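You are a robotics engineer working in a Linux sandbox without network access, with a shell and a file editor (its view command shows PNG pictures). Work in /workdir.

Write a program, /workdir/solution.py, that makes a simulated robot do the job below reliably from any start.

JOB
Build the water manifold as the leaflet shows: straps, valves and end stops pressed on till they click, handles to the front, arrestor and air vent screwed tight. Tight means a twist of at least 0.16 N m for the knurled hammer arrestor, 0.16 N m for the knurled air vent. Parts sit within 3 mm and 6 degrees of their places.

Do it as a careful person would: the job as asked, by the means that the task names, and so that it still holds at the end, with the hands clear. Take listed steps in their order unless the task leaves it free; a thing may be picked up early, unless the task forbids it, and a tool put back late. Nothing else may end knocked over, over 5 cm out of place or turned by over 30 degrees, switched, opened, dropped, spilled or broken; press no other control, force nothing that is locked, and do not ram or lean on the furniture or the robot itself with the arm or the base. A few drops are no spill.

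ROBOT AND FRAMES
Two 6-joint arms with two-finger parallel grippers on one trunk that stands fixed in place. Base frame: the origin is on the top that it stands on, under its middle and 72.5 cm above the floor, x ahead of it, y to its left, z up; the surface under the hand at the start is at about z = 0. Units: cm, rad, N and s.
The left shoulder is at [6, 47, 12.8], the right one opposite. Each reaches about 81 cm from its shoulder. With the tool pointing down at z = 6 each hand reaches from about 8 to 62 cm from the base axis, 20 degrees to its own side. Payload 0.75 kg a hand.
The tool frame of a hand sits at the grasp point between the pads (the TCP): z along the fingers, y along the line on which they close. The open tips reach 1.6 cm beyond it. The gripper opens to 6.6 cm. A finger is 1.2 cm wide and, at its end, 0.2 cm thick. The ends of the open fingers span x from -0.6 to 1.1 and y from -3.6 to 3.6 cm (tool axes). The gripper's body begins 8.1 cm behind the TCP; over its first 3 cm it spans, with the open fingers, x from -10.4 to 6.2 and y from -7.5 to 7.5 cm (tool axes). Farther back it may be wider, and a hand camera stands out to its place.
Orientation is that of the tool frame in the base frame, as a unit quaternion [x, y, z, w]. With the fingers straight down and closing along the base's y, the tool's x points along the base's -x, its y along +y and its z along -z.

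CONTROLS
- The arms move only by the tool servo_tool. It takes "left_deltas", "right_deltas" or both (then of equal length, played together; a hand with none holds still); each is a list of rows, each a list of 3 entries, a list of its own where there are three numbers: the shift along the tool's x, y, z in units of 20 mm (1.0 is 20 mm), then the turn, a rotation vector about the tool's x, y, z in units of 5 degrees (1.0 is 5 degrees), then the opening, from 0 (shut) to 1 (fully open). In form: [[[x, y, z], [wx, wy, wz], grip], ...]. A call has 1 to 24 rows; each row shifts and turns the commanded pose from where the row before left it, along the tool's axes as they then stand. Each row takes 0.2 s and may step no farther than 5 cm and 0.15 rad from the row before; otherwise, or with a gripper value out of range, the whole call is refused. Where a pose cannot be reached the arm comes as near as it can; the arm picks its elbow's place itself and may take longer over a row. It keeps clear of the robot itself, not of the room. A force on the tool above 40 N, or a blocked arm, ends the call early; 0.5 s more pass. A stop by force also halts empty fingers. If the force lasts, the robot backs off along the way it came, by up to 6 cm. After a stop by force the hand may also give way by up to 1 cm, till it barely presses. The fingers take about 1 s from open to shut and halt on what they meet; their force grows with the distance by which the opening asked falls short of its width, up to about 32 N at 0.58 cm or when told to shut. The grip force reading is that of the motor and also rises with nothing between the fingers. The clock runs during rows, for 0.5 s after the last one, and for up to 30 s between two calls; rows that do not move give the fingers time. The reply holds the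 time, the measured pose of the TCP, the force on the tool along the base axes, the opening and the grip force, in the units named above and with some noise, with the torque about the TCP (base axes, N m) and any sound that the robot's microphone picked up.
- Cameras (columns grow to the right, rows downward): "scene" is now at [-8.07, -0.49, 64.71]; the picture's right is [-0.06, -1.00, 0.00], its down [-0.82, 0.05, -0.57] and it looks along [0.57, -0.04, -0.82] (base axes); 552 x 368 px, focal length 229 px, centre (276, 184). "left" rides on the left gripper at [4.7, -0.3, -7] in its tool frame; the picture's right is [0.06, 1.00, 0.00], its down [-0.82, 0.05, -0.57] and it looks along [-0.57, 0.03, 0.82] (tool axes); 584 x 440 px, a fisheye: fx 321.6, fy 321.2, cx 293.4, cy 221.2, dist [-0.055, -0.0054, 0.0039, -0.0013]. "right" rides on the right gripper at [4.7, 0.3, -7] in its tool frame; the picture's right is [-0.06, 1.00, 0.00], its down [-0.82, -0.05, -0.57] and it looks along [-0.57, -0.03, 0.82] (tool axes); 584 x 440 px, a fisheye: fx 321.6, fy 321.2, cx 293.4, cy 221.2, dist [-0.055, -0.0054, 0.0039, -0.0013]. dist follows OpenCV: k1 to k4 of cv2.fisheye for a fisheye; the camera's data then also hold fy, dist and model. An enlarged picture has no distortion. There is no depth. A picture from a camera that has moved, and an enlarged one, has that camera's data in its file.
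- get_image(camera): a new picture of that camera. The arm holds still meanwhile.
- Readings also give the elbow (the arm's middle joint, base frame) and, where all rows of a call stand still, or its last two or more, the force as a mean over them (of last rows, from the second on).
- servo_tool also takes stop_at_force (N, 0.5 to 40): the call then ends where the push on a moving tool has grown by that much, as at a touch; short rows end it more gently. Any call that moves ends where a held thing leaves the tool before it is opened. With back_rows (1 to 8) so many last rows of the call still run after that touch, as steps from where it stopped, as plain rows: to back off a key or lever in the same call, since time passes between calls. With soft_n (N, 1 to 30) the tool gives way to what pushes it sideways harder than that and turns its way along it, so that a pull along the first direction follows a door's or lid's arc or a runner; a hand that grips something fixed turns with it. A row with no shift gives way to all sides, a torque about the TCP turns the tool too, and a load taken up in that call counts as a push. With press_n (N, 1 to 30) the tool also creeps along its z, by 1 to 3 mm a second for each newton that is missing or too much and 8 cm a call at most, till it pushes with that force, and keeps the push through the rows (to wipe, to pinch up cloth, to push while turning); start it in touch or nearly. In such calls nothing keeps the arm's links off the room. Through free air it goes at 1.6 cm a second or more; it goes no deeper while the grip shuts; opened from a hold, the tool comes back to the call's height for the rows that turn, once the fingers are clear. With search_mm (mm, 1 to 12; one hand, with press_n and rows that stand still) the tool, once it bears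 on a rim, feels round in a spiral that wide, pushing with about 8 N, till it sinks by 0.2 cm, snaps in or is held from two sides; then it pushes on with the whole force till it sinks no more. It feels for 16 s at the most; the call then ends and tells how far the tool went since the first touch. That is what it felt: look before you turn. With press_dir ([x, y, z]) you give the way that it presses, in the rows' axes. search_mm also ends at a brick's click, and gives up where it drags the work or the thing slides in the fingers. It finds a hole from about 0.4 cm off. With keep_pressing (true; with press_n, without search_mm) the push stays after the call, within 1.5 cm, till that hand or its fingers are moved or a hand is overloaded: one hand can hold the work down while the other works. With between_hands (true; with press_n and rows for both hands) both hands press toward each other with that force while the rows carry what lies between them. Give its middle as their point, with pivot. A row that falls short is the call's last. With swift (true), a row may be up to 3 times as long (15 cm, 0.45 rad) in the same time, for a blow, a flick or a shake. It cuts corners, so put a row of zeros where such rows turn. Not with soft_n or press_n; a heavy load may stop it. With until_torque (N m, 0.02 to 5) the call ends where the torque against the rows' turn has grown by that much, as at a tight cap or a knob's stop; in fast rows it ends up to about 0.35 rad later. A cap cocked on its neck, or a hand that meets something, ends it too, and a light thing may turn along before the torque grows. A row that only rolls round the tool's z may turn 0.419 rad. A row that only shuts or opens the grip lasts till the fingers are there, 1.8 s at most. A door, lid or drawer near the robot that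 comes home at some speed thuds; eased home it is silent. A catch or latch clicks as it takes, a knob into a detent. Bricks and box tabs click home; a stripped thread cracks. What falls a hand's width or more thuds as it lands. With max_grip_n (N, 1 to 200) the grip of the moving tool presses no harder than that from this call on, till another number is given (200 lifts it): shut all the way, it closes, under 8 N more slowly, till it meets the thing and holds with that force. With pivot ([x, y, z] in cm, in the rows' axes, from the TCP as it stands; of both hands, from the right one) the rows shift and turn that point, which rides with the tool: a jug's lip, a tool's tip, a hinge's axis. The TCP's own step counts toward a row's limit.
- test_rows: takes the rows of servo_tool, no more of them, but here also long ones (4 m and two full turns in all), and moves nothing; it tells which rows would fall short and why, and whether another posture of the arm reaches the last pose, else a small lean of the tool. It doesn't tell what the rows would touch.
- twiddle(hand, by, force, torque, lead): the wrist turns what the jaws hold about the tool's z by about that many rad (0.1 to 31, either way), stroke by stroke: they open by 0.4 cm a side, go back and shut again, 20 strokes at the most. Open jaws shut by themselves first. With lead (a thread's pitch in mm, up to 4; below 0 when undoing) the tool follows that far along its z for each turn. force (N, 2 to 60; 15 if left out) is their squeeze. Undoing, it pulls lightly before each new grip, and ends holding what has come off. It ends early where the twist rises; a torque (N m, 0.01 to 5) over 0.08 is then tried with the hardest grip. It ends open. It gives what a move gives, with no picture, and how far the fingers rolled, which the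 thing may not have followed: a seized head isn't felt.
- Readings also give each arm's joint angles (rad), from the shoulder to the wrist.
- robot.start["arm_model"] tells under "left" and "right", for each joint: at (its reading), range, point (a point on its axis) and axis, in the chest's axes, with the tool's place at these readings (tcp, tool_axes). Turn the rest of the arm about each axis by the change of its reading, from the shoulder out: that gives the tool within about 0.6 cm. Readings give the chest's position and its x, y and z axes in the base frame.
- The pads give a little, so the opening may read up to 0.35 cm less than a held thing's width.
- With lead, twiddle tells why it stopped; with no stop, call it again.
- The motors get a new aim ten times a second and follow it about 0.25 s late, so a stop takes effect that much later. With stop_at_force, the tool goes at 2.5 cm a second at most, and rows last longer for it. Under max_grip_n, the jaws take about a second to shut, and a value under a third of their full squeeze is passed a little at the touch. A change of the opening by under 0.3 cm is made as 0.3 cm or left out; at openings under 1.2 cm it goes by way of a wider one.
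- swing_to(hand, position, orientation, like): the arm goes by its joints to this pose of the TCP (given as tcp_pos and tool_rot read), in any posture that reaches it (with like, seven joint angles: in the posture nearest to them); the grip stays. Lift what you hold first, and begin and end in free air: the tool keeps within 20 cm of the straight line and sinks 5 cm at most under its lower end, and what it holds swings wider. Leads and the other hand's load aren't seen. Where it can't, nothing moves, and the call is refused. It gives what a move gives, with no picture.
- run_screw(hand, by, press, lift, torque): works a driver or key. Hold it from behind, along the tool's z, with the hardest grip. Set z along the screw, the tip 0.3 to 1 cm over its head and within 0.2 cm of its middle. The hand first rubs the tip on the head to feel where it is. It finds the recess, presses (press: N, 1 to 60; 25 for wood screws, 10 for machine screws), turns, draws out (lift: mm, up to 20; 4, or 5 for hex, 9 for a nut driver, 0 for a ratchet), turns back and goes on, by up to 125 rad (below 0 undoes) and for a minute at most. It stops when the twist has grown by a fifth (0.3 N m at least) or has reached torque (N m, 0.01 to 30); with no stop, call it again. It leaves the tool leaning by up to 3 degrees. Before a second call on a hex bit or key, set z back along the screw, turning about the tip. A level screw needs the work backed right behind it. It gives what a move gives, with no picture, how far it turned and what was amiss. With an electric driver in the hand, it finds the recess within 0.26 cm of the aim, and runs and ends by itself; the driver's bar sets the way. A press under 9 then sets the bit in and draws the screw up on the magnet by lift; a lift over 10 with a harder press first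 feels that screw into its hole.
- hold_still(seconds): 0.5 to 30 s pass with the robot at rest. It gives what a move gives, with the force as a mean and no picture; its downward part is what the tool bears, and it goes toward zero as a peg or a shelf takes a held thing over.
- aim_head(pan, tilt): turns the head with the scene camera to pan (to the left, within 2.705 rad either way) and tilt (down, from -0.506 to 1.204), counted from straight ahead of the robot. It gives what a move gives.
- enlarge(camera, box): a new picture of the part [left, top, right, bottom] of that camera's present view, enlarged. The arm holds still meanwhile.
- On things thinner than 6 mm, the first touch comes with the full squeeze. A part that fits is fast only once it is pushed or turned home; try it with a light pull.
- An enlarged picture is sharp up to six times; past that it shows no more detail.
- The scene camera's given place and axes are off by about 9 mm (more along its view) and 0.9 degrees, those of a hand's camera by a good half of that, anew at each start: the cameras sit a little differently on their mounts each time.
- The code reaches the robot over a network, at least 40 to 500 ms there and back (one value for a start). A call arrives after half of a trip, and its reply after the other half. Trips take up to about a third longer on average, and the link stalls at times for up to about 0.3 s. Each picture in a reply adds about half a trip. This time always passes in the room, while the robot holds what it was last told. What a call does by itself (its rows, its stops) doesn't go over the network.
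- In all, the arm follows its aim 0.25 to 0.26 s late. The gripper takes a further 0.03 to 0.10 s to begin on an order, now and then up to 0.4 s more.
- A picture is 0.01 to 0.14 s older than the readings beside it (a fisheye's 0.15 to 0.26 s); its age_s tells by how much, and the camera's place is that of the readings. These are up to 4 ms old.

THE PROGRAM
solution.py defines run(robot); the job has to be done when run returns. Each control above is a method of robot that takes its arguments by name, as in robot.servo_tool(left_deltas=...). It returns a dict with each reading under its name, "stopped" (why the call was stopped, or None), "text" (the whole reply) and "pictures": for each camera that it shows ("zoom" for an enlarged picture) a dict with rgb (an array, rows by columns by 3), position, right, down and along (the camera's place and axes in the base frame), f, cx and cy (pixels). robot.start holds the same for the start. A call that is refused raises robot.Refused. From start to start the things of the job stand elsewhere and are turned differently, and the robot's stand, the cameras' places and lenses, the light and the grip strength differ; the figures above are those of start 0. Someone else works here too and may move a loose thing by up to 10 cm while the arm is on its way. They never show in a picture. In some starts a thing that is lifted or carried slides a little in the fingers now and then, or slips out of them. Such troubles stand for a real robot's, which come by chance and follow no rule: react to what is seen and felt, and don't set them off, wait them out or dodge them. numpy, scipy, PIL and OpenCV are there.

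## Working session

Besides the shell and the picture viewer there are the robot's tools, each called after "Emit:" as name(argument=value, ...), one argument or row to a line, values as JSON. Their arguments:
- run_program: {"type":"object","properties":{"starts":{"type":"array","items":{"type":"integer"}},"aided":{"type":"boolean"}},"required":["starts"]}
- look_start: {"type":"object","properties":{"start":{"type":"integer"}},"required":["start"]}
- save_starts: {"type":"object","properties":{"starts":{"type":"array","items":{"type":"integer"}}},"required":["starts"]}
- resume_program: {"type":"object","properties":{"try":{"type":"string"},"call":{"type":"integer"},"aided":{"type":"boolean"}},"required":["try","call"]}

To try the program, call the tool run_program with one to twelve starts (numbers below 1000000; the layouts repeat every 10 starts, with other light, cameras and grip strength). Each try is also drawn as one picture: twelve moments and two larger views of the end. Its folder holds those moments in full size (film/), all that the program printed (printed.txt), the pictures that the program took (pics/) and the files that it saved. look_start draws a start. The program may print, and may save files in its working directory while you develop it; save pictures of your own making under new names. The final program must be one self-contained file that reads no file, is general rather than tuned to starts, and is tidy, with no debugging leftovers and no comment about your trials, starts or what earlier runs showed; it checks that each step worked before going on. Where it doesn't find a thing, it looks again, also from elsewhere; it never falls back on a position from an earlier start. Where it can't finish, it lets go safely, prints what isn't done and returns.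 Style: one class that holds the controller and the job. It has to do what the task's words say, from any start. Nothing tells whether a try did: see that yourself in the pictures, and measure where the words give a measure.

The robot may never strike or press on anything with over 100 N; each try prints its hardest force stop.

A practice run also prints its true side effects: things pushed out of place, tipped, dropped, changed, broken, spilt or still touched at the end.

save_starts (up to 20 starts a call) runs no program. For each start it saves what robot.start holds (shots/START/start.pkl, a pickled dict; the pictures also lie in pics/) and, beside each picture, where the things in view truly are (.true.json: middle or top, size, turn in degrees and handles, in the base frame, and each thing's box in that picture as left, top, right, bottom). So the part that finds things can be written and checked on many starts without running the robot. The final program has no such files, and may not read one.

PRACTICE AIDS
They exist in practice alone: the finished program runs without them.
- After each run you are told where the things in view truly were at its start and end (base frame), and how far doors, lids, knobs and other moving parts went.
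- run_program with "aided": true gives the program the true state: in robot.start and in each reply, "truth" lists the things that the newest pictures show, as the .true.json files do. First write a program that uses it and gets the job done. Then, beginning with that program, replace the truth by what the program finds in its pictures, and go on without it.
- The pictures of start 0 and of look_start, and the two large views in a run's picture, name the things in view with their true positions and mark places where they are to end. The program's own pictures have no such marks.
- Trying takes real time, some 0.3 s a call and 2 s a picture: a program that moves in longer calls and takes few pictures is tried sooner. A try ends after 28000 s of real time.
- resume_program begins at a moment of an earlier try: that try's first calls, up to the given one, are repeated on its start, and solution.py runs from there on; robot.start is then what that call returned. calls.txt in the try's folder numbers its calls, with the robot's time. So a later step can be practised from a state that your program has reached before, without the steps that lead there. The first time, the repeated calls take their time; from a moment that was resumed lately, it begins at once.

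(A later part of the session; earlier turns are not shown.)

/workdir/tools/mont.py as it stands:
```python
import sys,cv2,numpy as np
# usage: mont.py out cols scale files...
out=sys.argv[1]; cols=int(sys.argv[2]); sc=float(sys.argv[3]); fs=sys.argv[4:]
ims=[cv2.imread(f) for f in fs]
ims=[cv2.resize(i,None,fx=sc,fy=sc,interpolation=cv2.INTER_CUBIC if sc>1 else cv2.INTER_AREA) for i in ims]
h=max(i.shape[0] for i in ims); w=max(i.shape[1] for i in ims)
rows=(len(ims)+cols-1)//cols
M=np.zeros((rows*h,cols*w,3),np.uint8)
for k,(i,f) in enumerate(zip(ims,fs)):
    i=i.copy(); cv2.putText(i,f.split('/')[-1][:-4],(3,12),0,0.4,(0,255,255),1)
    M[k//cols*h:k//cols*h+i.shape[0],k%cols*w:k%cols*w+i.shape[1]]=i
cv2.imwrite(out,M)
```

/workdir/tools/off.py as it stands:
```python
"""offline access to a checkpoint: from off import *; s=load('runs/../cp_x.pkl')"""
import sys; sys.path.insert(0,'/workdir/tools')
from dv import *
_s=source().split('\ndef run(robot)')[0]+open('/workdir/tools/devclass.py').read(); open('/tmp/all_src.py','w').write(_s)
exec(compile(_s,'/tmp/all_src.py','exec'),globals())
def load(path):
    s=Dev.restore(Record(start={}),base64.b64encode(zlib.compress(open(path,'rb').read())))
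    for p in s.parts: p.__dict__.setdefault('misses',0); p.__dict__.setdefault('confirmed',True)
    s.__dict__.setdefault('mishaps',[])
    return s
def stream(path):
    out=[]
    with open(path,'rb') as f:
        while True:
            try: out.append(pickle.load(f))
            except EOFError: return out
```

```bash
cd /workdir && ls runs | wc -l; grep -lE "left the tool|left the fingers" runs/*/log.txt; for f in $(grep -lE "left the tool|left the fingers" runs/0[0-2]*/log.txt runs/03[0-4]*/log.txt); do echo == $f; grep -E -B3 -A4 "left the tool|left the fingers" $f | cut -c1-170 | head -30; done; echo; grep -c "slid \[" runs/03*/log.txt | tr '\n' ' '
```

```text
84
runs/027_start7/log.txt
runs/030_start123/log.txt
runs/032_start131/log.txt
runs/032_start137/log.txt
runs/032_start139/log.txt
runs/034_start150/log.txt
runs/035_start160/log.txt
runs/035_start161/log.txt
runs/035_start166/log.txt
runs/035_start169/log.txt
== runs/027_start7/log.txt
[70 160s]   look board 591/0.55  | poor red_bar:168/0.27 rack:17/0.13 blue_valve:16/0.13
[72 164s]   look board 464/0.47  | poor blue_bar:320/0.45 red_bar:95/0.28
[74 167s]   settled 2 [-0.08 0.00 0.03 0.09 0.00 0.06]
[76 170s]   > servo_tool stopped in row 5 (right hand): the held thing left the tool; the commanded pose is now the measured one  
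[77 171s] SETBACK the arm was stopped on its way
[77 171s]   forget blue bar [20.93 -5.81 9.44] 320/0.45
[85 178s]   found blue bar [21.47 -8.67 4.16] up 1.0 yaw -89
[85 178s] SURVEY 9s missing ['vent'] poor 
--
[134 374s]   > swing_to  stops so far: 1 
[135 375s]   > swing_to  stops so far: 1 
[135 375s] PUT DOWN blue bar
[136 381s]   > servo_tool stopped in row 23 (right hand): the held thing left the tool; the commanded pose is now the measured one stops so far: 1 
[137 382s]   > swing_to  stops so far: 1 
== runs/030_start123/log.txt
[248 489s]   settled 0 [-0.09 -0.04 0.09 0.01 -0.18 0.43]
[251 494s]   look  load 174/0.66  | poor 
[251 494s]   in hand [-0.06 -0.14 0.05 0.31 -0.01 0.10] w 2.6 grip 32.8
[252 498s]   > servo_tool stopped in row 7 (left hand): the held thing left the tool; the commanded pose is now the measured one  
[253 499s] SETBACK the arm was stopped on its way
[253 499s]   forget blue valve [26.95 12.08 12.90] 174/0.66
[261 506s]   found blue valve [20.31 15.52 1.14] up 0.0 yaw -89
[261 506s] SURVEY 3s missing [] poor 
== runs/032_start131/log.txt
[44 94s]   look red_bar 346/0.77  | poor 
[46 97s]   look red_bar 331/0.71  | poor 
[47 99s]   settled 1 [0.02 0.00 0.04 -0.00 0.12 0.01]
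[49 102s]   > servo_tool stopped in row 6 (right hand): the held thing left the tool; the commanded pose is now the measured one  
[50 103s] SETBACK the arm was stopped on its way
[50 103s]   forget red bar [39.41 -5.16 6.09] 331/0.71
[58 110s]   found red bar [39.16 -5.29 2.36] up 1.0 yaw -90
[58 110s] SURVEY 6s missing [] poor 
--
[249 454s]   stroke 18 rows, off [0.06 -0.18 -0.33 0.03 0.28 89.27] T 0.74 F [-1.2, -4.5, 4.1] q [1.09 0.07 1.91 -0.04 1.15 1.99] False
[253 461s]   look board 508/0.65  | poor blue_bar:45/0.40
[253 461s]   settled 0 [0.02 -0.08 0.10 -0.11 0.43 -0.09]
[255 466s]   > servo_tool stopped in row 9 (right hand): the held thing left the tool; the commanded pose is now the measured one  
[256 467s]   stroke 18 rows, off [1.35 -1.55 -0.08 -1.44 -2.67 -98.84] T -0.00 F [-1.3, -0.4, -1.2] q [1.05 0.06 1.92 -0.06 1.16 -1.04] True
[266 480s]   tighten 0.66 T 0.29 F [-5.8, -12.6, 6.0] False
[270 486s]   look board 534/0.64 moved [-0.26 0.61 -0.01 0.14 -0.23 -0.72]  | poor blue_bar:62/0.40
[271 488s]   settled 1 [-0.06 0.06 -0.05 -0.17 0.01 0.50]
--
[353 633s]   stroke 18 rows, off [0.23 -0.50 -0.32 0.26 0.80 87.61] T 0.34 F [-2.1, -5.1, 4.3] q [0.92 0.19 1.65 -0.04 1.30 1.98] False
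[357 640s]   look board 530/0.67  | poor 
[360 644s]   settled 3 [0.01 0.08 0.02 0.12 -0.06 -0.41]
[362 649s]   > servo_tool stopped in row 13 (right hand): the held thing left the tool; the commanded pose is now the measured one  
[363 650s]   stroke 18 rows, off [0.81 -1.63 0.02 -1.26 -2.27 -126.60] T -0.05 F [-1.9, 0.5, -0.3] q [0.90 0.18 1.67 -0.06 1.30 -0.57] True
[373 662s]   > servo_tool  heard: pop, pop pop, pop
[373 662s]   tighten 0.67 T 0.03 F [-3.2, -3.5, -0.2] False
[377 668s]   look board 530/0.67  | poor 
== runs/032_start137/log.txt
[384 716s]   settled 0 [0.05 -0.00 0.25 0.29 -0.18 0.14]
[386 722s]   > servo_tool stopped in row 6 (right hand): the torque grew by the amount asked; the commanded pose is now the measured one  
[387 723s]   stroke 18 rows, off [1.19 -0.48 -0.03 0.34 -1.31 -55.68] T 0.02 F [0.3, -0.2, -3.1] q [1.04 -0.02 1.89 0.13 1.23 -1.79] True
[395 733s]   > servo_tool stopped in row 1 (right hand): the held thing left the tool; the commanded pose is now the measured one  
[396 734s]   tighten 0.48 T 0.02 F [-0.3, -1.5, -1.2] False
[400 739s]   look board 501/0.65  | poor 
[402 742s]   settled 2 [-0.06 0.10 -0.03 0.04 -0.04 0.20]
[404 748s]   > servo_tool stopped in row 12 (right hand): the held thing left the tool; the commanded pose is now the measured one  
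[405 748s]   stroke 18 rows, off [0.88 -1.21 0.08 -0.73 -2.37 -121.17] T 0.05 F [-1.3, -0.9, -0.2] q [1.04 -0.02 1.91 0.14 1.25 -0.65] True
[415 761s]   tighten 0.67 T 0.30 F [-6.6, -7.5, 5.9] False
[418 768s]   > servo_tool  heard: pop, pop pop, pop
[419 768s]   look board 501/0.65  | poor 
== runs/032_start139/log.txt
[376 619s]   settled 0 [0.01 -0.07 0.22 0.03 -0.22 -0.18]
[378 624s]   > servo_tool stopped in row 8 (right hand): the torque grew by the amount asked; the commanded pose is now the measured one  
[379 625s]   stroke 18 rows, off [1.23 -0.96 -0.05 -0.34 -1.78 -67.98] T -0.12 F [-0.1, -1.2, 0.9] q [1.11 -0.01 1.89 -0.03 1.20 -1.39] True
[385 632s]   > servo_tool stopped in row 3 (right hand): the held thing left the tool; the commanded pose is now the measured one  
[386 632s]   tighten 0.40 T -0.02 F [2.0, -0.1, -1.4] False
[390 637s]   look board 518/0.67  | poor 
[391 639s]   settled 1 [0.07 0.01 0.01 -0.06 -0.17 0.10]
[393 644s]   > servo_tool stopped in row 7 (right hand): the torque grew by the amount asked; the commanded pose is now the measured one  
[394 644s]   stroke 18 rows, off [1.11 -0.84 -0.01 -0.22 -1.25 -62.07] T -0.05 F [0.2, -0.4, -0.3] q [1.12 -0.00 1.89 -0.02 1.19 -1.50] True
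[401 653s]   > servo_tool stopped in row 3 (right hand): the held thing left the tool; the commanded pose is now the measured one  
[402 654s]   tighten 0.47 T -0.00 F [0.5, 0.2, -0.7] False
[406 659s]   look board 518/0.67  | poor 
[407 661s]   settled 1 [-0.02 -0.05 -0.02 -0.17 0.12 -0.13]
[409 664s]   > servo_tool stopped in row 4 (right hand): the torque grew by the amount asked; the commanded pose is now the measured one  
--
[440 710s]   look board 543/0.71  | poor 
[442 712s]   look board 547/0.68  | poor 
[442 712s]   settled 0 [-0.01 0.02 0.06 0.08 0.02 0.32]
[444 718s]   > servo_tool stopped in row 12 (right hand): the held thing left the tool; the commanded pose is now the measured one  
[445 719s]   stroke 18 rows, off [0.59 -1.19 -0.03 -2.02 -2.01 -128.67] T 0.01 F [0.7, 0.4, -0.7] q [1.12 -0.00 1.89 -0.01 1.22 -0.34] True
[455 731s]   tighten 0.67 T 0.19 F [-5.9, -3.6, 5.6] False
[458 737s]   > servo_tool  heard: pop, pop pop, pop
[459 737s]   look board 456/0.43 moved [-0.40 0.79 0.00 -0.04 -0.17 -0.64]  | poor blue_bar:131/0.22 arrestor:120/0.09
[466 745s]   settled 7 [0.12 -0.18 -0.11 -0.06 0.16 -0.32]
[468 750s]   > servo_tool stopped in row 17 (right hand): the held thing left the tool; the commanded pose is now the measured one  
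[469 751s]   stroke 18 rows, off [-1.21 -0.19 -0.09 1.59 3.09 170.91] T 0.03 F [-0.3, -1.2, 0.6] q [1.20 0.02 1.86 -0.00 1.23 0.81] True
[479 763s]   tighten 0.67 T 0.07 F [0.6, 2.0, 1.1] False
[483 770s]   look board 444/0.46 moved [-1.24 1.84 0.01 -0.06 0.03 -2.02]  | poor blue_bar:114/0.25 arrestor:104/0.11
[488 776s]   settled 5 [0.02 0.09 -0.04 0.36 0.24 -0.05]
[490 780s]   > servo_tool stopped in row 10 (right hand): the held thing left the tool; the commanded pose is now the measured one  
== runs/034_start150/log.txt
[324 581s]   settled 1 [-0.08 -0.05 -0.07 0.15 0.58 -0.34]
[327 585s]   look  load 165/0.62  | poor 
[327 585s]   in hand [0.06 -0.05 0.05 0.23 0.90 -0.93] w 2.58 grip 30.1
[328 588s]   > servo_tool stopped in row 5 (right hand): the held thing left the tool; the commanded pose is now the measured one  
[329 588s] SETBACK the arm was stopped on its way
[329 588s]   forget red valve [26.11 -27.28 16.90] 165/0.62
[337 594s]   found red valve [25.03 -39.45 1.18] up 0.0 yaw 76
[337 594s] SURVEY 5s missing [] poor 

runs/030_start121/log.txt:1 runs/030_start122/log.txt:2 runs/030_start123/log.txt:0 runs/030_start124/log.txt:0 runs/030_start126/log.txt:1 runs/030_start127/log.txt:0 runs/030_start128/log.txt:0 runs/030_start129/log.txt:1 runs/031_start7/log.txt:0 runs/032_start131/log.txt:0 runs/032_start132/log.txt:0 runs/032_start137/log.txt:2 runs/032_start139/log.txt:0 runs/033_start141/log.txt:3 runs/033_start142/log.txt:0 runs/033_start147/log.txt:0 runs/033_start149/log.txt:1 runs/034_start150/log.txt:1 runs/034_start152/log.txt:2 runs/034_start153/log.txt:3 runs/034_start154/log.txt:2 runs/034_start155/log.txt:1 runs/034_start156/log.txt:2 runs/034_start158/log.txt:1 runs/034_start159/log.txt:0 runs/035_start160/log.txt:0 runs/035_start161/log.txt:0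 runs/035_start166/log.txt:0 runs/035_start169/log.txt:5 
```

```bash
cd /workdir && grep -E "FILL|SETBACK|PICK|PUT|TURN|forget|found|SURVEY|failed look|DROP|SKIP|>" runs/035_start169/log.txt | sed -n '24,400p' | grep -vE "snap|click" | sed 's/ h (.*gap/ gap/' | cut -c1-130
```

```text
[10 10s] SURVEY 39s missing [] poor 
[28 92s] FILL 1 blue bar
[28 92s] PICK blue bar [35.62 -8.35 2.36] right cost 0.31 tilt 10 gap 1.8 hid 0  to [21.23 -5.20 2.98]
[37 109s] DROP blue bar [35.46 -8.63 7.31]
[40 115s]   forget blue bar [21.13 -5.27 9.73] 349/0.70
[40 115s] SETBACK the blue bar has left the fingers
[48 122s]   found blue bar [35.15 -8.55 2.36] up 1.0 yaw -88
[48 122s] SURVEY 10s missing [] poor 
[50 138s] FILL 1 blue bar
[50 138s] PICK blue bar [35.07 -8.59 2.36] right cost 0.79 tilt -0 gap 1.8 hid 0  to [21.14 -5.25 3.00]
[76 179s] FILL 2 red bar
[76 179s] PICK red bar [29.02 -5.01 2.35] right cost 3.28 tilt 30 gap 1.8 hid 1  to [12.73 -5.13 2.97]
[83 201s] DROP red bar [28.80 -5.31 3.44]
[86 206s]   forget red bar [29.20 -4.94 7.05] 285/0.72
[86 206s] SETBACK the red bar has left the fingers
[95 216s]   found red bar [28.58 -5.10 2.36] up 1.0 yaw -88
[95 216s] SURVEY 9s missing [] poor 
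[97 231s] FILL 2 red bar
[97 231s] PICK red bar [28.56 -5.09 2.36] right cost 3.33 tilt 30 gap 1.8 hid 1  to [12.69 -5.14 2.99]
[123 276s] FILL 3 strap
[123 276s] PICK strap [30.65 -44.29 0.68] right cost 0.99 tilt 10 gap 1.8 hid 0  to [16.72 -20.02 5.59]
[129 290s] DROP strap [30.41 -44.41 4.36]
[132 295s]   forget strap [30.62 -44.33 4.62] 161/0.71
[132 295s] SETBACK the strap has left the fingers
[140 300s]   found strap [30.51 -44.39 0.68] up 1.0 yaw 33
[140 300s] SURVEY 5s missing [] poor 
[142 308s] FILL 3 strap
[142 308s] PICK strap [30.50 -44.41 0.68] right cost 1.10 tilt -0 gap 1.8 hid 0  to [16.69 -20.00 5.60]
[164 348s] FILL 4 strap
[164 348s] PICK strap [35.49 32.70 0.68] left cost 1.11 tilt 10 gap 1.8 hid 0  to [16.97 9.71 5.65]
[172 368s] DROP strap [35.22 32.90 2.22]
[175 373s]   forget strap [35.46 32.79 4.68] 171/0.80
[175 373s] SETBACK the strap has left the fingers
[184 383s]   found strap [35.27 32.88 0.69] up 1.0 yaw 9
[184 383s] SURVEY 5s missing [] poor 
[186 391s] FILL 4 strap
[186 391s] PICK strap [35.23 32.90 0.68] left cost 1.12 tilt 10 gap 1.8 hid 0  to [16.89 9.71 5.64]
[206 427s] FILL 5 vent
[206 427s] PICK vent [36.30 -30.72 3.57] right cost 0.27 tilt 15 gap 1.8 hid 0  to [12.45 -15.95 5.70]
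[216 453s] DROP vent [23.69 -19.47 13.68]
[219 459s]   forget vent [12.46 -15.95 13.64] 175/0.69
[219 459s] SETBACK the vent has left the fingers
[228 470s] SURVEY 5s missing ['vent'] poor 
[237 499s]   found vent [28.73 -16.25 1.80] up 0.0 yaw -15
[237 499s] FILL 5 vent
[237 499s] PICK vent [28.75 -16.25 1.80] right cost 2.66 tilt -50 gap 1.8 hid 1  to [32.00 -15.00 0.00]
[240 512s]   forget vent [28.75 -16.25 1.80] 46/0.54
[240 512s]   failed look [0.27]
[240 512s]   forget vent [28.75 -16.26 1.80] 46/0.54
[240 512s] SETBACK the vent is not where it was thought to be
[248 523s] SURVEY 5s missing ['vent'] poor 
[252 537s]   found vent [28.74 -16.25 1.80] up 0.0 yaw -15
[252 537s] FILL 5 vent
[252 537s] PICK vent [28.75 -16.26 1.80] right cost 3.66 tilt -50 gap 1.8 hid 1  to [32.00 -15.00 0.00]
[255 551s]   forget vent [28.75 -16.26 1.80] 46/0.56
[255 551s]   failed look [0.28]
[255 551s]   forget vent [28.75 -16.26 1.80] 46/0.56
[255 551s] SETBACK the vent is not where it was thought to be
[263 562s] SURVEY 5s missing ['vent'] poor 
[263 562s] FILL 5 vent
[263 562s] SETBACK no vent is to be seen
[268 562s] SURVEY 5s missing ['vent'] poor 
[268 562s] FILL 5 vent
[268 562s] SETBACK no vent is to be seen
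[268 562s] SKIP vent
[268 562s] FILL 6 arrestor
[268 562s] PICK arrestor [25.52 -26.93 5.35] right cost 0.01 tilt -0 gap 1.8 hid 0  to [20.85 -15.94 5.74]
[276 587s] DROP arrestor [25.42 -26.75 10.87]
[279 593s]   forget arrestor [20.67 -15.82 15.61] 162/0.67
[279 593s] SETBACK the arrestor has left the fingers
[287 600s]   found arrestor [25.26 -26.63 5.34] up 1.0 yaw 0
[287 600s] SURVEY 5s missing ['vent'] poor 
[289 609s]   found vent [27.75 -12.67 1.80] up 0.0 yaw 49
[289 609s] FILL 6 arrestor
[289 609s] PICK arrestor [25.25 -26.63 5.34] right cost 0.02 tilt -0 gap 1.8 hid 0  to [20.86 -15.95 5.73]
[338 707s]   > servo_tool stopped in row 17 (right hand): the torque grew by the amount asked; the commanded pose is now the measu
[352 721s]   forget vent [27.80 -12.69 1.80] 45/0.28
[352 721s] SURVEY 4s missing ['vent'] poor 
[352 721s] FILL 7 blue valve
[352 721s] PICK blue valve [16.22 18.69 3.09] left cost 2.22 tilt 20 gap 1.8 hid 0  to [20.89 -10.53 5.58]
[359 752s] DROP blue valve [16.45 18.72 5.91]
[362 757s]   forget blue valve [16.44 18.53 7.18] 178/0.68
[362 757s] SETBACK the blue valve has left the fingers
[370 765s]   found blue valve [16.43 18.70 3.10] up 1.0 yaw -94
[370 765s] SURVEY 7s missing ['vent'] poor 
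[372 776s] FILL 7 blue valve
[372 776s] PICK blue valve [8.27 19.63 3.10] left cost 2.50 tilt 30 gap 1.8 hid 1  to [20.88 -10.54 5.58]
[396 831s] FILL 8 blue valve
[396 831s] PICK blue valve [16.41 18.69 3.10] left cost 0.86 tilt -10 gap 1.8 hid 0  to [20.90 -5.10 5.57]
[406 858s] DROP blue valve [19.28 8.31 14.31]
[409 864s]   forget blue valve [20.18 -5.08 14.68] 195/0.60
[409 864s] SETBACK the blue valve has left the fingers
[417 872s]   found vent [21.50 2.72 1.80] up 0.0 yaw -35
[417 872s] SURVEY 10s missing ['blue valve'] poor vent:13/0.43
[419 888s]   forget vent [21.49 2.59 1.80] 11/0.18
[421 899s]   found blue valve [18.91 5.02 1.98] up 0.0 yaw 179
[421 899s] FILL 8 blue valve
[421 899s] PICK blue valve [-0.91 12.84 3.10] left cost 3.50 tilt 50 gap 1.8 hid 1  to [14.00 21.00 0.00]
[429 941s] PUT DOWN blue valve
[440 958s] PICK blue valve [13.58 20.42 3.10] left cost 1.13 tilt 20 gap 1.8 hid 1  to [20.89 -5.12 5.59]
[463 1010s]   handle sd 2.6 SIGHT -> 1.7 turned -0.2
[463 1010s] FILL 9 blue valve
[463 1010s] PICK blue valve [7.64 31.15 1.18] left cost 2.94 tilt 105 gap 1.8 hid 0  to [24.33 34.18 1.35]
[471 1050s] PUT DOWN blue valve
[472 1055s] DROP blue valve [13.79 28.41 13.80]
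[473 1057s]   > servo_tool  heard: thud thud
[476 1067s]   forget blue valve [25.90 36.96 4.44] 96/0.63
[476 1067s] SETBACK the blue valve has left the fingers
[484 1073s]   forget blue valve [18.90 5.21 1.98] 22/0.24
[484 1073s]   found blue valve [38.16 41.18 1.18] up 0.0 yaw -22
[484 1073s]   found blue valve [18.34 5.19 1.18] up 0.0 yaw 178
[484 1073s] SURVEY 8s missing ['vent'] poor 
[488 1088s]   forget blue valve [18.27 5.12 1.18] 2/0.52
[490 1100s]   found blue valve [19.07 4.86 1.98] up 0.0 yaw 179
[490 1100s] FILL 9 blue valve
[490 1100s] PICK blue valve [38.16 41.19 1.18] left cost 4.03 tilt -50 gap 1.8 hid 0  to [38.00 36.00 0.00]
[497 1128s] PUT DOWN blue valve
[508 1146s] PICK blue valve [39.05 35.85 3.10] left cost 0.73 tilt -10 gap 1.8 hid 0  to [20.89 0.25 5.59]
[532 1197s] SETBACK the blue valve is not home
[539 1204s]   forget blue valve [18.96 5.24 1.98] 19/0.19
[539 1204s] SURVEY 6s missing ['vent', 'blue valve'] poor 
[539 1204s] FILL 9 blue valve
[558 1243s]   > servo_tool stopped in row 7 (left hand): the force on the tool passed its limit at 40 N (the readings are from aft
[564 1251s] SETBACK the blue valve is not home
[571 1258s] SURVEY 7s missing ['vent', 'blue valve'] poor 
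[571 1258s] FILL 9 blue valve
[571 1258s] TURN OVER blue valve
[571 1258s] PICK blue valve [20.26 0.19 8.67] left cost 1.04 tilt 10 gap 1.8 hid 1  to [35.00 3.00 0.00]
[580 1297s] PUT DOWN blue valve
[592 1316s] PICK blue valve [35.01 2.23 3.10] left cost 4.52 tilt 55 gap 1.8 hid 1  to [39.45 38.68 1.35]
[600 1348s] PUT DOWN blue valve
[612 1370s] PICK blue valve [40.46 35.70 1.18] left cost 3.02 tilt -45 gap 1.8 hid 0  to [41.00 36.00 0.00]
[619 1390s] PUT DOWN blue valve
[631 1409s] PICK blue valve [41.77 35.79 3.10] left cost 0.93 tilt -0 gap 1.8 hid 0  to [20.89 0.23 5.59]
[654 1450s] FILL 10 blue valve
[654 1450s] SETBACK no blue valve is to be seen
[661 1457s] SURVEY 8s missing ['vent', 'blue valve'] poor 
[661 1457s] FILL 10 blue valve
[661 1457s] SETBACK no blue valve is to be seen
[666 1457s] SURVEY 8s missing ['vent', 'blue valve'] poor 
[666 1457s] FILL 10 blue valve
[666 1457s] SETBACK no blue valve is to be seen
[671 1457s]   found blue valve [19.76 5.13 1.18] up 0.0 yaw -4
[671 1457s] SURVEY 7s missing ['vent'] poor 
[673 1487s]   forget blue valve [19.77 5.12 1.18] 0/0.00
[673 1487s] FILL 10 blue valve
[673 1487s] SETBACK no blue valve is to be seen
[680 1502s] SURVEY 8s missing ['vent', 'blue valve'] poor 
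[680 1502s] FILL 10 blue valve
[680 1502s] SETBACK no blue valve is to be seen
[680 1502s] SKIP blue valve
[680 1502s] FILL 11 red valve
[680 1502s] PICK red valve [6.53 -29.45 3.09] right cost 3.20 tilt 30 gap 1.8 hid 1  to [12.44 5.65 5.58]
[688 1534s] DROP red valve [6.60 -29.62 5.97]
[691 1539s]   forget red valve [6.51 -29.52 7.03] 166/0.75
[691 1539s] SETBACK the red valve has left the fingers
[700 1550s]   found red valve [7.75 -29.49 3.10] up 1.0 yaw -96
[700 1550s] SURVEY 10s missing ['vent', 'blue valve'] poor 
[703 1567s]   found vent [28.46 -15.36 1.80] up 0.0 yaw -41
[703 1567s] FILL 11 red valve
[703 1567s] PICK red valve [7.77 -29.48 3.10] right cost 3.39 tilt -25 gap 1.8 hid 0  to [12.44 5.65 5.58]
[724 1617s] FILL 12 red valve
[724 1617s] PICK red valve [-3.40 -22.26 3.10] right cost 3.18 tilt 60 gap 1.8 hid 1  to [26.00 -33.00 0.00]
[732 1648s] PUT DOWN red valve
[733 1652s] DROP red valve [8.82 -22.12 16.65]
[736 1658s]   forget red valve [25.65 -32.86 6.48] 156/0.56
[736 1658s] SETBACK the red valve has left the fingers
[745 1668s]   found red valve [-0.68 -33.70 1.98] up 0.0 yaw 150
[745 1668s] SURVEY 10s missing ['blue valve'] poor vent:31/0.35
[745 1668s]   forget red valve [-0.68 -33.69 1.98] 33/0.74
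[750 1696s]   forget vent [28.38 -15.31 1.80] 60/0.17
[750 1696s]   found red valve [-0.47 -34.40 3.10] up 1.0 yaw 77
[750 1696s] FILL 12 red valve
[750 1696s] SETBACK no hand can get at the red valve
[758 1725s]   forget red valve [-0.48 -34.39 3.10] 37/0.25
[758 1725s] SURVEY 10s missing ['vent', 'blue valve', 'red valve'] poor 
[763 1748s]   found red valve [-0.50 -34.73 3.10] up 1.0 yaw 85
[763 1748s] FILL 12 red valve
[763 1748s] SETBACK no hand can get at the red valve
[771 1775s]   forget red valve [-0.51 -34.64 3.10] 36/0.23
[771 1775s] SURVEY 11s missing ['vent', 'blue valve', 'red valve'] poor 
[771 1775s] FILL 12 red valve
[771 1775s] SETBACK no red valve is to be seen
[776 1775s] SURVEY 11s missing ['vent', 'blue valve', 'red valve'] poor 
[776 1775s] FILL 12 red valve
[776 1775s] SETBACK no red valve is to be seen
[776 1775s] SKIP red valve
[776 1775s] FILL 13 end stop
[776 1775s] PICK end stop [18.39 -28.78 1.48] right cost 1.49 tilt 20 gap 1.8 hid 0  to [12.41 -5.14 5.59]
[784 1821s] DROP end stop [18.60 -28.34 10.27]
[787 1828s]   forget end stop [12.13 -5.22 12.21] 76/0.55
[787 1828s] SETBACK the end stop has left the fingers
[796 1838s]   found end stop [29.11 -48.45 1.35] up 0.0 yaw -170
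[796 1838s] SURVEY 12s missing ['vent', 'blue valve', 'red valve'] poor 
[798 1854s] FILL 13 end stop
[798 1854s] PICK end stop [20.83 -39.82 1.48] right cost 1.63 tilt -25 gap 1.8 hid 0  to [12.41 -5.14 5.59]
[818 1895s] FILL 14 end stop
[818 1895s] PICK end stop [29.07 -48.43 1.35] right cost 0.87 tilt -90 gap 1.8 hid 1  to [29.55 -34.62 1.35]
[824 1916s] DROP end stop [29.08 -48.46 3.06]
[827 1921s]   forget end stop [29.07 -48.52 5.36] 83/0.70
[827 1921s] SETBACK the end stop has left the fingers
[835 1927s]   found end stop [29.28 -48.55 1.35] up 0.0 yaw -177
[835 1927s] SURVEY 11s missing ['vent', 'blue valve', 'red valve'] poor 
[837 1941s] FILL 14 end stop
[837 1941s] PICK end stop [29.21 -48.59 1.35] right cost 1.73 tilt 90 gap 1.8 hid 1  to [28.38 -37.35 1.35]
[845 1968s] PUT DOWN end stop
[857 1990s] PICK end stop [28.93 -36.00 1.35] right cost 1.65 tilt 50 gap 1.8 hid 0  to [29.00 -36.00 0.00]
[865 2016s] PUT DOWN end stop
[877 2035s] PICK end stop [29.09 -36.12 1.48] right cost 1.41 tilt 20 gap 1.8 hid 1  to [12.37 -10.55 5.59]
[902 2088s] FILL 15 blue pipe
[902 2088s] PICK blue pipe [34.42 24.53 4.92] left cost 0.50 tilt 30 gap 1.8 hid 0  to [20.93 -10.62 9.59]
[912 2119s] DROP blue pipe [35.13 19.75 20.71]
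[915 2127s]   forget blue pipe [20.74 -10.59 19.30] 111/0.66
[915 2127s] SETBACK the blue pipe has left the fingers
[924 2136s]   found blue pipe [43.17 26.30 0.76] up 0.0 yaw 130
[924 2136s] SURVEY 12s missing ['vent', 'blue valve', 'red valve'] poor 
[926 2152s] FILL 15 blue pipe
[926 2152s] PICK blue pipe [24.33 25.13 4.92] left cost 0.96 tilt 20 gap 1.8 hid 1  to [20.86 -10.63 9.59]
[947 2207s] FILL 16 blue pipe
[947 2207s] PICK blue pipe [29.34 24.83 4.92] left cost 0.14 tilt 20 gap 1.8 hid 1  to [20.87 -5.17 9.61]
[955 2227s] DROP blue pipe [30.27 17.79 23.12]
[956 2228s]   > servo_tool  heard: thud thud
[958 2234s]   forget blue pipe [20.95 -5.04 19.26] 120/0.62
[958 2234s] SETBACK the blue pipe has left the fingers
[966 2242s]   found blue pipe [22.23 14.12 0.76] up 0.0 yaw 6
[966 2242s] SURVEY 12s missing ['vent', 'blue valve', 'red valve'] poor 
[968 2259s]   found blue valve [18.88 5.12 1.98] up 0.0 yaw 177
[968 2259s] FILL 16 blue pipe
[968 2259s] PICK blue pipe [24.13 19.98 4.90] left cost 0.29 tilt 20 gap 1.8 hid 1  to [20.86 -5.19 9.62]
[992 2316s] FILL 17 blue pipe
[992 2316s] PICK blue pipe [43.21 26.31 0.76] left cost 3.48 tilt 50 gap 1.8 hid 0  to [20.89 0.25 9.59]
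[1002 2351s] DROP blue pipe [38.68 15.48 12.38]
[1003 2352s]   > servo_tool  heard: thud thud
[1006 2362s]   forget blue pipe [20.87 0.35 19.20] 110/0.82
[1006 2362s] SETBACK the blue pipe has left the fingers
[1014 2369s]   forget blue valve [18.88 5.03 1.98] 19/0.27
[1014 2369s]   found blue pipe [37.93 24.22 0.76] up 0.0 yaw 77
[1014 2369s]   found vent [21.15 7.86 1.80] up 0.0 yaw 27
[1014 2369s] SURVEY 14s missing ['blue valve', 'red valve'] poor 
[1018 2399s]   forget vent [21.01 8.22 1.80] 7/0.39
[1018 2399s] FILL 17 blue pipe
[1018 2399s] PICK blue pipe [38.01 24.24 0.76] left cost 3.13 tilt 50 gap 1.8 hid 1  to [20.90 0.22 9.59]
[1043 2469s] FILL 20 red pipe
[1043 2469s] PICK red pipe [29.05 19.67 4.93] left cost 0.50 tilt 30 gap 1.8 hid 1  to [12.46 5.71 9.62]
[1052 2489s] DROP red pipe [27.22 17.64 12.73]
[1055 2497s]   forget red pipe [12.65 5.73 19.26] 108/0.66
[1055 2497s] SETBACK the red pipe has left the fingers
[1064 2506s]   found red pipe [29.02 19.65 4.92] up 1.0 yaw 87
[1064 2506s] SURVEY 11s missing ['vent', 'blue valve', 'red valve'] poor blue_valve:42/0.51
[1066 2521s]   forget red pipe [29.07 19.55 4.92] 18/0.25
[1066 2521s]   found blue valve [19.27 4.96 2.98] up 0.0 yaw -5
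[1074 2555s]   found red pipe [29.01 19.66 4.93] up 1.0 yaw 87
[1074 2555s] FILL 20 red pipe
[1074 2555s] PICK red pipe [29.01 19.66 4.93] left cost 0.52 tilt 30 gap 1.8 hid 1  to [12.45 5.71 9.59]
[1076 2565s]   forget red pipe [29.01 19.66 4.93] 18/0.24
[1076 2565s]   failed look [0.52, 0.18]
[1076 2565s]   forget red pipe [29.02 19.66 4.93] 18/0.24
[1076 2565s] SETBACK the red pipe is not where it was thought to be
[1083 2573s]   forget blue valve [19.21 5.03 2.98] 25/0.32
[1083 2573s]   found red pipe [29.01 19.67 4.94] up 1.0 yaw 87
[1083 2573s] SURVEY 11s missing ['vent', 'blue valve', 'red valve'] poor blue_valve:42/0.52 red_pipe:22/0.43
[1085 2589s]   found blue valve [19.26 5.04 2.98] up 0.0 yaw -6
[1085 2589s] FILL 20 red pipe
[1085 2589s] PICK red pipe [29.01 19.68 4.93] left cost 0.52 tilt 30 gap 1.8 hid 1  to [12.45 5.72 9.59]
[1087 2607s]   forget red pipe [29.01 19.68 4.93] 18/0.62
[1087 2607s]   failed look [0.6, 0.41]
[1087 2607s]   forget red pipe [29.02 19.69 4.94] 18/0.62
[1087 2607s] SETBACK the red pipe is not where it was thought to be
[1094 2614s]   forget blue valve [19.26 4.97 2.98] 29/0.31
[1094 2614s]   found red pipe [29.03 19.69 4.94] up 1.0 yaw 87
[1094 2614s]   found red valve [0.51 -34.54 1.18] up 0.0 yaw -29
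[1094 2614s] SURVEY 12s missing ['vent', 'blue valve'] poor blue_valve:42/0.52 red_pipe:22/0.45
[1096 2631s]   found blue valve [19.30 4.75 2.98] up 0.0 yaw -2
[1100 2650s] FILL 20 red pipe
[1100 2650s] PICK red pipe [34.05 19.46 4.93] left cost 0.54 tilt 30 gap 1.8 hid 0  to [12.48 5.75 9.59]
```

```bash
cd /workdir && ls runs/035_start166/ | tr '\n' ' ' | cut -c1-1500; echo; python3 tools/mont.py /tmp/m.jpg 2 0.75 runs/035_start166/ov_0049_right.jpg runs/035_start166/ov_0060_right.jpg runs/035_start161/ov_0052_*.jpg runs/035_start160/ov_0116_*.jpg
```

```text
calls.txt cp_01_25.pkl cp_01_39.pkl cp_01_51.pkl cp_01_62.pkl film film.png log.txt ov_0010_scene.jpg ov_0012_left.jpg ov_0014_left.jpg ov_0017_right.jpg ov_0019_right.jpg ov_0022_left.jpg ov_0025_left.jpg ov_0029_right.jpg ov_0031_right.jpg ov_0034_right.jpg ov_0047_scene.jpg ov_0049_right.jpg ov_0051_right.jpg ov_0058_scene.jpg ov_0060_right.jpg ov_0062_right.jpg ov_0069_scene.jpg ov_0071_right.jpg ov_0074_right.jpg ov_0082_scene.jpg ov_0084_right.jpg ov_0086_right.jpg ov_0088_right.jpg ov_0092_right.jpg ov_0095_right.jpg ov_0097_right.jpg ov_0107_right.jpg ov_0110_left.jpg ov_0117_scene.jpg ov_0119_right.jpg ov_0122_right.jpg ov_0130_scene.jpg ov_0132_right.jpg ov_0134_right.jpg ov_0141_scene.jpg ov_0143_right.jpg ov_0145_right.jpg ov_0152_scene.jpg ov_0154_right.jpg ov_0156_right.jpg ov_0163_scene.jpg ov_0165_right.jpg ov_0167_right.jpg pics printed.txt solution.py 
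```

View /tmp/m.jpg

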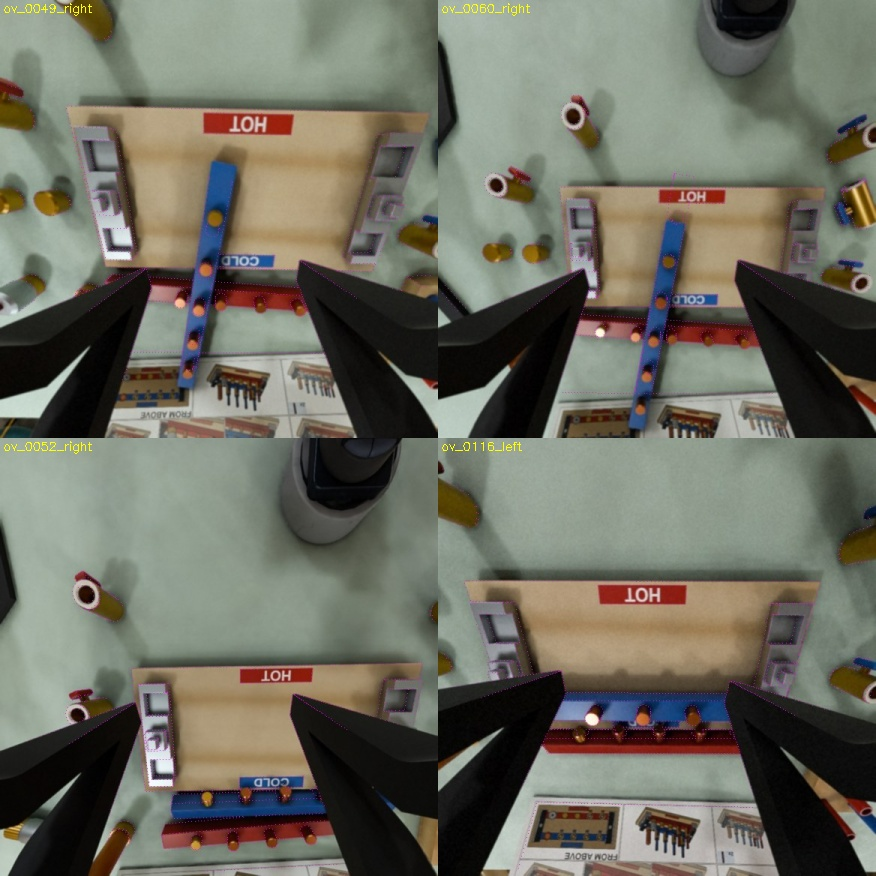

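```bash
cd /workdir && ls runs/035_start169/pics | sed -n 1,12p; ls runs/035_start169/pics | wc -l; cat runs/035_start169/pics/$(ls runs/035_start169/pics | grep json | sed -n 12p); cd runs/035_start169; python3 ../../tools/mont.py /tmp/m.jpg 3 0.8 ov_0237_* ov_0240_* ov_0421_* ov_0750_* ov_1074_* ov_1076_*; cat ../../tools/rec.py | head -50; sed -n 1,14p calls.txt | cut -c1-150
```

```text
000_left.json
000_left.png
000_right.json
000_right.png
000_scene.json
000_scene.png
008_scene.json
008_scene.png
009_zoom.json
009_zoom.png
010_zoom.json
010_zoom.png
812
{"position": [17.16, -26.85, 23.25], "right": [-0.2689, 0.9579, 0.1004], "down": [0.5385, 0.0631, 0.8403], "along": [0.7986, 0.2801, -0.5327], "f": 310.2, "cx": 295.1, "cy": 395.5, "age_s": 0.166}import sys; sys.path.insert(0,'/workdir/tools')
from off import *
NAMES={'blue manifold bar':'blue bar','red manifold bar':'red bar','blue pex pipe':'blue pipe','red pex pipe':'red pipe','blue shut-off valve':'blue valve','red shut-off valve':'red valve','knurled hammer arrestor':'arrestor','brass end stop':'end stop'}
def truth(k):
    T=[]
    for f in glob.glob(f'/workdir/shots/{k%10}/pics/*.true.json'):
        for t in json.load(open(f))['things']:
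            n=NAMES.get(t['name'],t['name'])
            if not any(n==m and np.linalg.norm(np.array(t['centre'])-c)<0.5 for m,c in T): T.append((n,np.array(t['centre'])))
    return T
def recs(): return sorted(glob.glob('/workdir/runs/*/rec.pkl'),key=lambda f:int(f.split('start')[1].split('/')[0])%10)
def opened(f):
    st,R=pickle.load(open(f,'rb'))
    R=[(c,r,dict(p,rgb=cv2.imdecode(p['rgb'],1))) for c,r,p in R]
    k=int(f.split('start')[1].split('/')[0]); return k,st,R
def feed(s,R):
    it=iter(R)
    def pic(*a):
        c,r,p=next(it); s.take_in(r); return p
    s.picture=pic
os.makedirs('/tmp/rec',exist_ok=True); os.chdir('/tmp/rec')
def populate(s,k,doubt=0.25):
    for n,at in pickle.load(open('/workdir/layouts.pkl','rb'))[k%10]:
        p=s.add_part(n,at,None,ON_TABLE*doubt)
        if n=='board': s.seats[0].part,s.seats[0].done=p,True
def old(k):
    L=pickle.load(open(f'/workdir/runs/009_start{k}/log.pkl','rb'))['log']; st=pickle.load(open(f'/workdir/shots/{k%10}/start.pkl','rb'))
    return k,st,[('scene',l['r'],l['pic']) for l in L[:5]]
def everything():
    for f in recs(): yield lambda f=f: opened(f)
    for k in range(10,20): yield lambda k=k: old(k)
1 0.8 s swing_to
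2 5.0 s servo_tool
3 5.9 s swing_to
4 8.9 s servo_tool
5 10.1 s aim_head
6 10.3 s get_image
7 10.6 s enlarge
8 10.8 s enlarge
9 11.1 s enlarge
10 11.3 s enlarge
11 45.1 s servo_tool
12 45.3 s enlarge
13 49.2 s servo_tool
14 49.4 s enlarge
```

View /tmp/m.jpg

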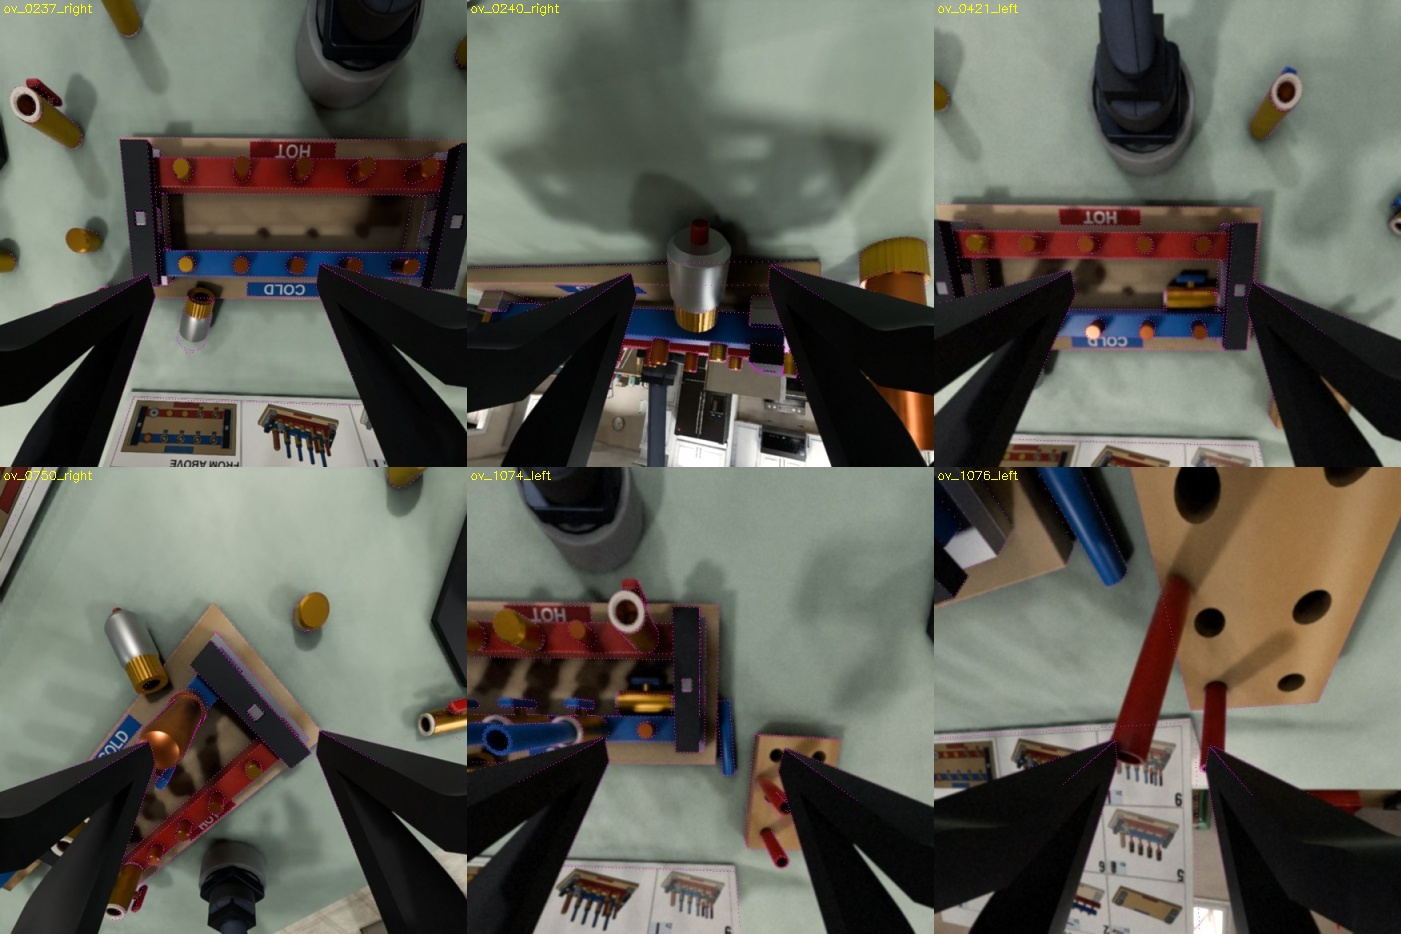

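```bash
cd /workdir && cat src/10_geom.py | sed -n 1,280p | grep -nE "^def |^class |^[A-Z]" ; sed -n '/^def nudged/,/^def /p;/^def spun/,/^def /p;/^def offset/,/^def /p;/^def camera_pose/,/^def /p;/^def on_level/,/^def /p' src/10_geom.py; cat tools/dv.py; ls runs/035_start16{0,1,9}/cp_* | tr '\n' ' ' | sed 's/runs.035_start//g'
```

```text
3:All lengths are in cm. Every part has a small solid model made of blocks and
19:class Record(SimpleNamespace):
26:X, Y, Z = np.eye(3)
27:DEG = math.pi / 180
30:def unit(v):
34:def exp_rot(w):
38:def log_rot(rot):
42:def pose(position=(0, 0, 0), rot=None):
50:def turned(axis, angle):
54:def inv(a):
58:def apply(a, points):
62:def nudged(a, twist):
67:def offset(a, b):
72:def adjoint(a):
78:def lifted(a, height):
82:def aligning(a, b):
88:def heading(v):
92:def wrap(angle):
98:OPAQUE, TABLE, WOOD, STEEL, BLUE, RED, BRASS, COPPER, BLACK, WHITE, BORE, PAPER = range(-1, 11)
99:CORNERS = np.array(list(itertools.product((0, 1), repeat=3)))
100:BLOCK_EDGES = np.array([(a, a + bit) for bit in (1, 2, 4) for a in range(8) if not a & bit])
101:BLOCK_FACES = np.array([(0, 1, 3, 2), (4, 6, 7, 5), (0, 4, 5, 1), (2, 3, 7, 6), (0, 2, 6, 4), (1, 5, 7, 3)])
104:def block(material, xs, ys, zs, top=None):
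110:def lathe(material, profile, at=(0, 0, 0), axis=Z):
116:def solid(*groups):
124:def make_solid(blocks, cones, materials):
131:def skin(shape, spacing=0.7):
148:def spun(shape, at, turns):
154:def compose(items):
173:def cast(world, origin, rays):
213:def spread(counts):
220:def outline(world, origin, spacing, chosen):
253:def camera_pose(picture):
258:def project(view, points):
263:def rays_through(view, pixels):
268:def on_level(view, pixels, height):
273:def in_frame(view, pixels, margin=0):
278:def sample(image, pixels):
def nudged(a, twist):
    """Shifts a pose and turns it about its own origin, both along the outer axes."""
    return pose(a[:3, 3] + twist[:3], exp_rot(twist[3:]) @ a[:3, :3])


def offset(a, b):
def offset(a, b):
    """The twist that nudges pose b to pose a."""
    return np.r_[a[:3, 3] - b[:3, 3], log_rot(a[:3, :3] @ b[:3, :3].T)]


def adjoint(a):
def spun(shape, at, turns):
    """A solid's pose in several evenly spaced headings."""
    middle = apply(at, Z * shape.bounds[:, 2].mean())
    return [pose(middle) @ turned(Z, 2 * math.pi * k / turns) @ pose(-middle) @ at for k in range(turns)]


def compose(items):
def camera_pose(picture):
    axes = np.c_[picture['right'], picture['down'], picture['along']]
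    return pose(picture['position'], Rotation.from_matrix(axes).as_matrix())


def project(view, points):
def on_level(view, pixels, height):
    rays = rays_through(view, pixels)
    return view.pose[:3, 3] + rays * (height - view.pose[2, 3]) / rays[..., 2:]


def in_frame(view, pixels, margin=0):
import sys,json,glob,pickle,os,time
def source(upto=99):
    return ''.join(open(f).read() for f in sorted(glob.glob('/workdir/src/*.py')) if int(os.path.basename(f)[:2])<=upto)
def load_src(ns,upto=99):
    s=source(upto); open('/tmp/all_src.py','w').write(s); exec(compile(s,'/tmp/all_src.py','exec'),ns)
import numpy as np, cv2
np.set_printoptions(precision=2,suppress=True,linewidth=220)
def loadpic(path):
    p=json.load(open(path[:-4]+'.json')); p['rgb']=cv2.imread(path)[:,:,::-1].copy(); return p
def mont(ims,cols,out='/tmp/a.png',sc=1):
    ims=[cv2.resize(i,None,fx=sc,fy=sc,interpolation=cv2.INTER_CUBIC if sc>1 else cv2.INTER_AREA) for i in ims]
    h=max(i.shape[0] for i in ims); w=max(i.shape[1] for i in ims); rows=(len(ims)+cols-1)//cols
    M=np.zeros((rows*h,cols*w,3),np.uint8)
    for k,i in enumerate(ims): M[k//cols*h:k//cols*h+i.shape[0],k%cols*w:k%cols*w+i.shape[1]]=i
    cv2.imwrite(out,M[:,:,::-1])
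160/cp_01_24.pkl 160/cp_01_37.pkl 160/cp_02_106.pkl 160/cp_02_116.pkl 160/cp_02_72.pkl 160/cp_02_86.pkl 161/cp_01_25.pkl 161/cp_01_38.pkl 161/cp_01_73.pkl 161/cp_01_80.pkl 169/cp_01_28.pkl 169/cp_01_40.pkl 169/cp_02_76.pkl 169/cp_02_86.pkl 169/cp_03_123.pkl 169/cp_03_132.pkl 169/cp_04_164.pkl 169/cp_04_175.pkl 169/cp_05_206.pkl 169/cp_05_219.pkl 169/cp_05_240.pkl 169/cp_05_255.pkl 169/cp_06_268.pkl 169/cp_06_279.pkl 169/cp_07_345.pkl 169/cp_07_362.pkl 169/cp_08_396.pkl 169/cp_08_409.pkl 169/cp_09_463.pkl 169/cp_09_476.pkl 169/cp_09_532.pkl 169/cp_09_564.pkl 169/cp_10_654.pkl 169/cp_10_661.pkl 169/cp_10_666.pkl 169/cp_11_680.pkl 169/cp_11_691.pkl 169/cp_12_724.pkl 169/cp_12_736.pkl 169/cp_12_750.pkl 169/cp_12_763.pkl 169/cp_13_776.pkl 169/cp_13_787.pkl 169/cp_14_818.pkl 169/cp_14_827.pkl 169/cp_15_902.pkl 169/cp_15_915.pkl 169/cp_16_947.pkl 169/cp_16_958.pkl 169/cp_17_1006.pkl 169/cp_17_992.pkl 169/cp_20_1043.pkl 169/cp_20_1055.pkl 169/cp_20_1076.pkl 169/cp_20_1087.pkl 
```

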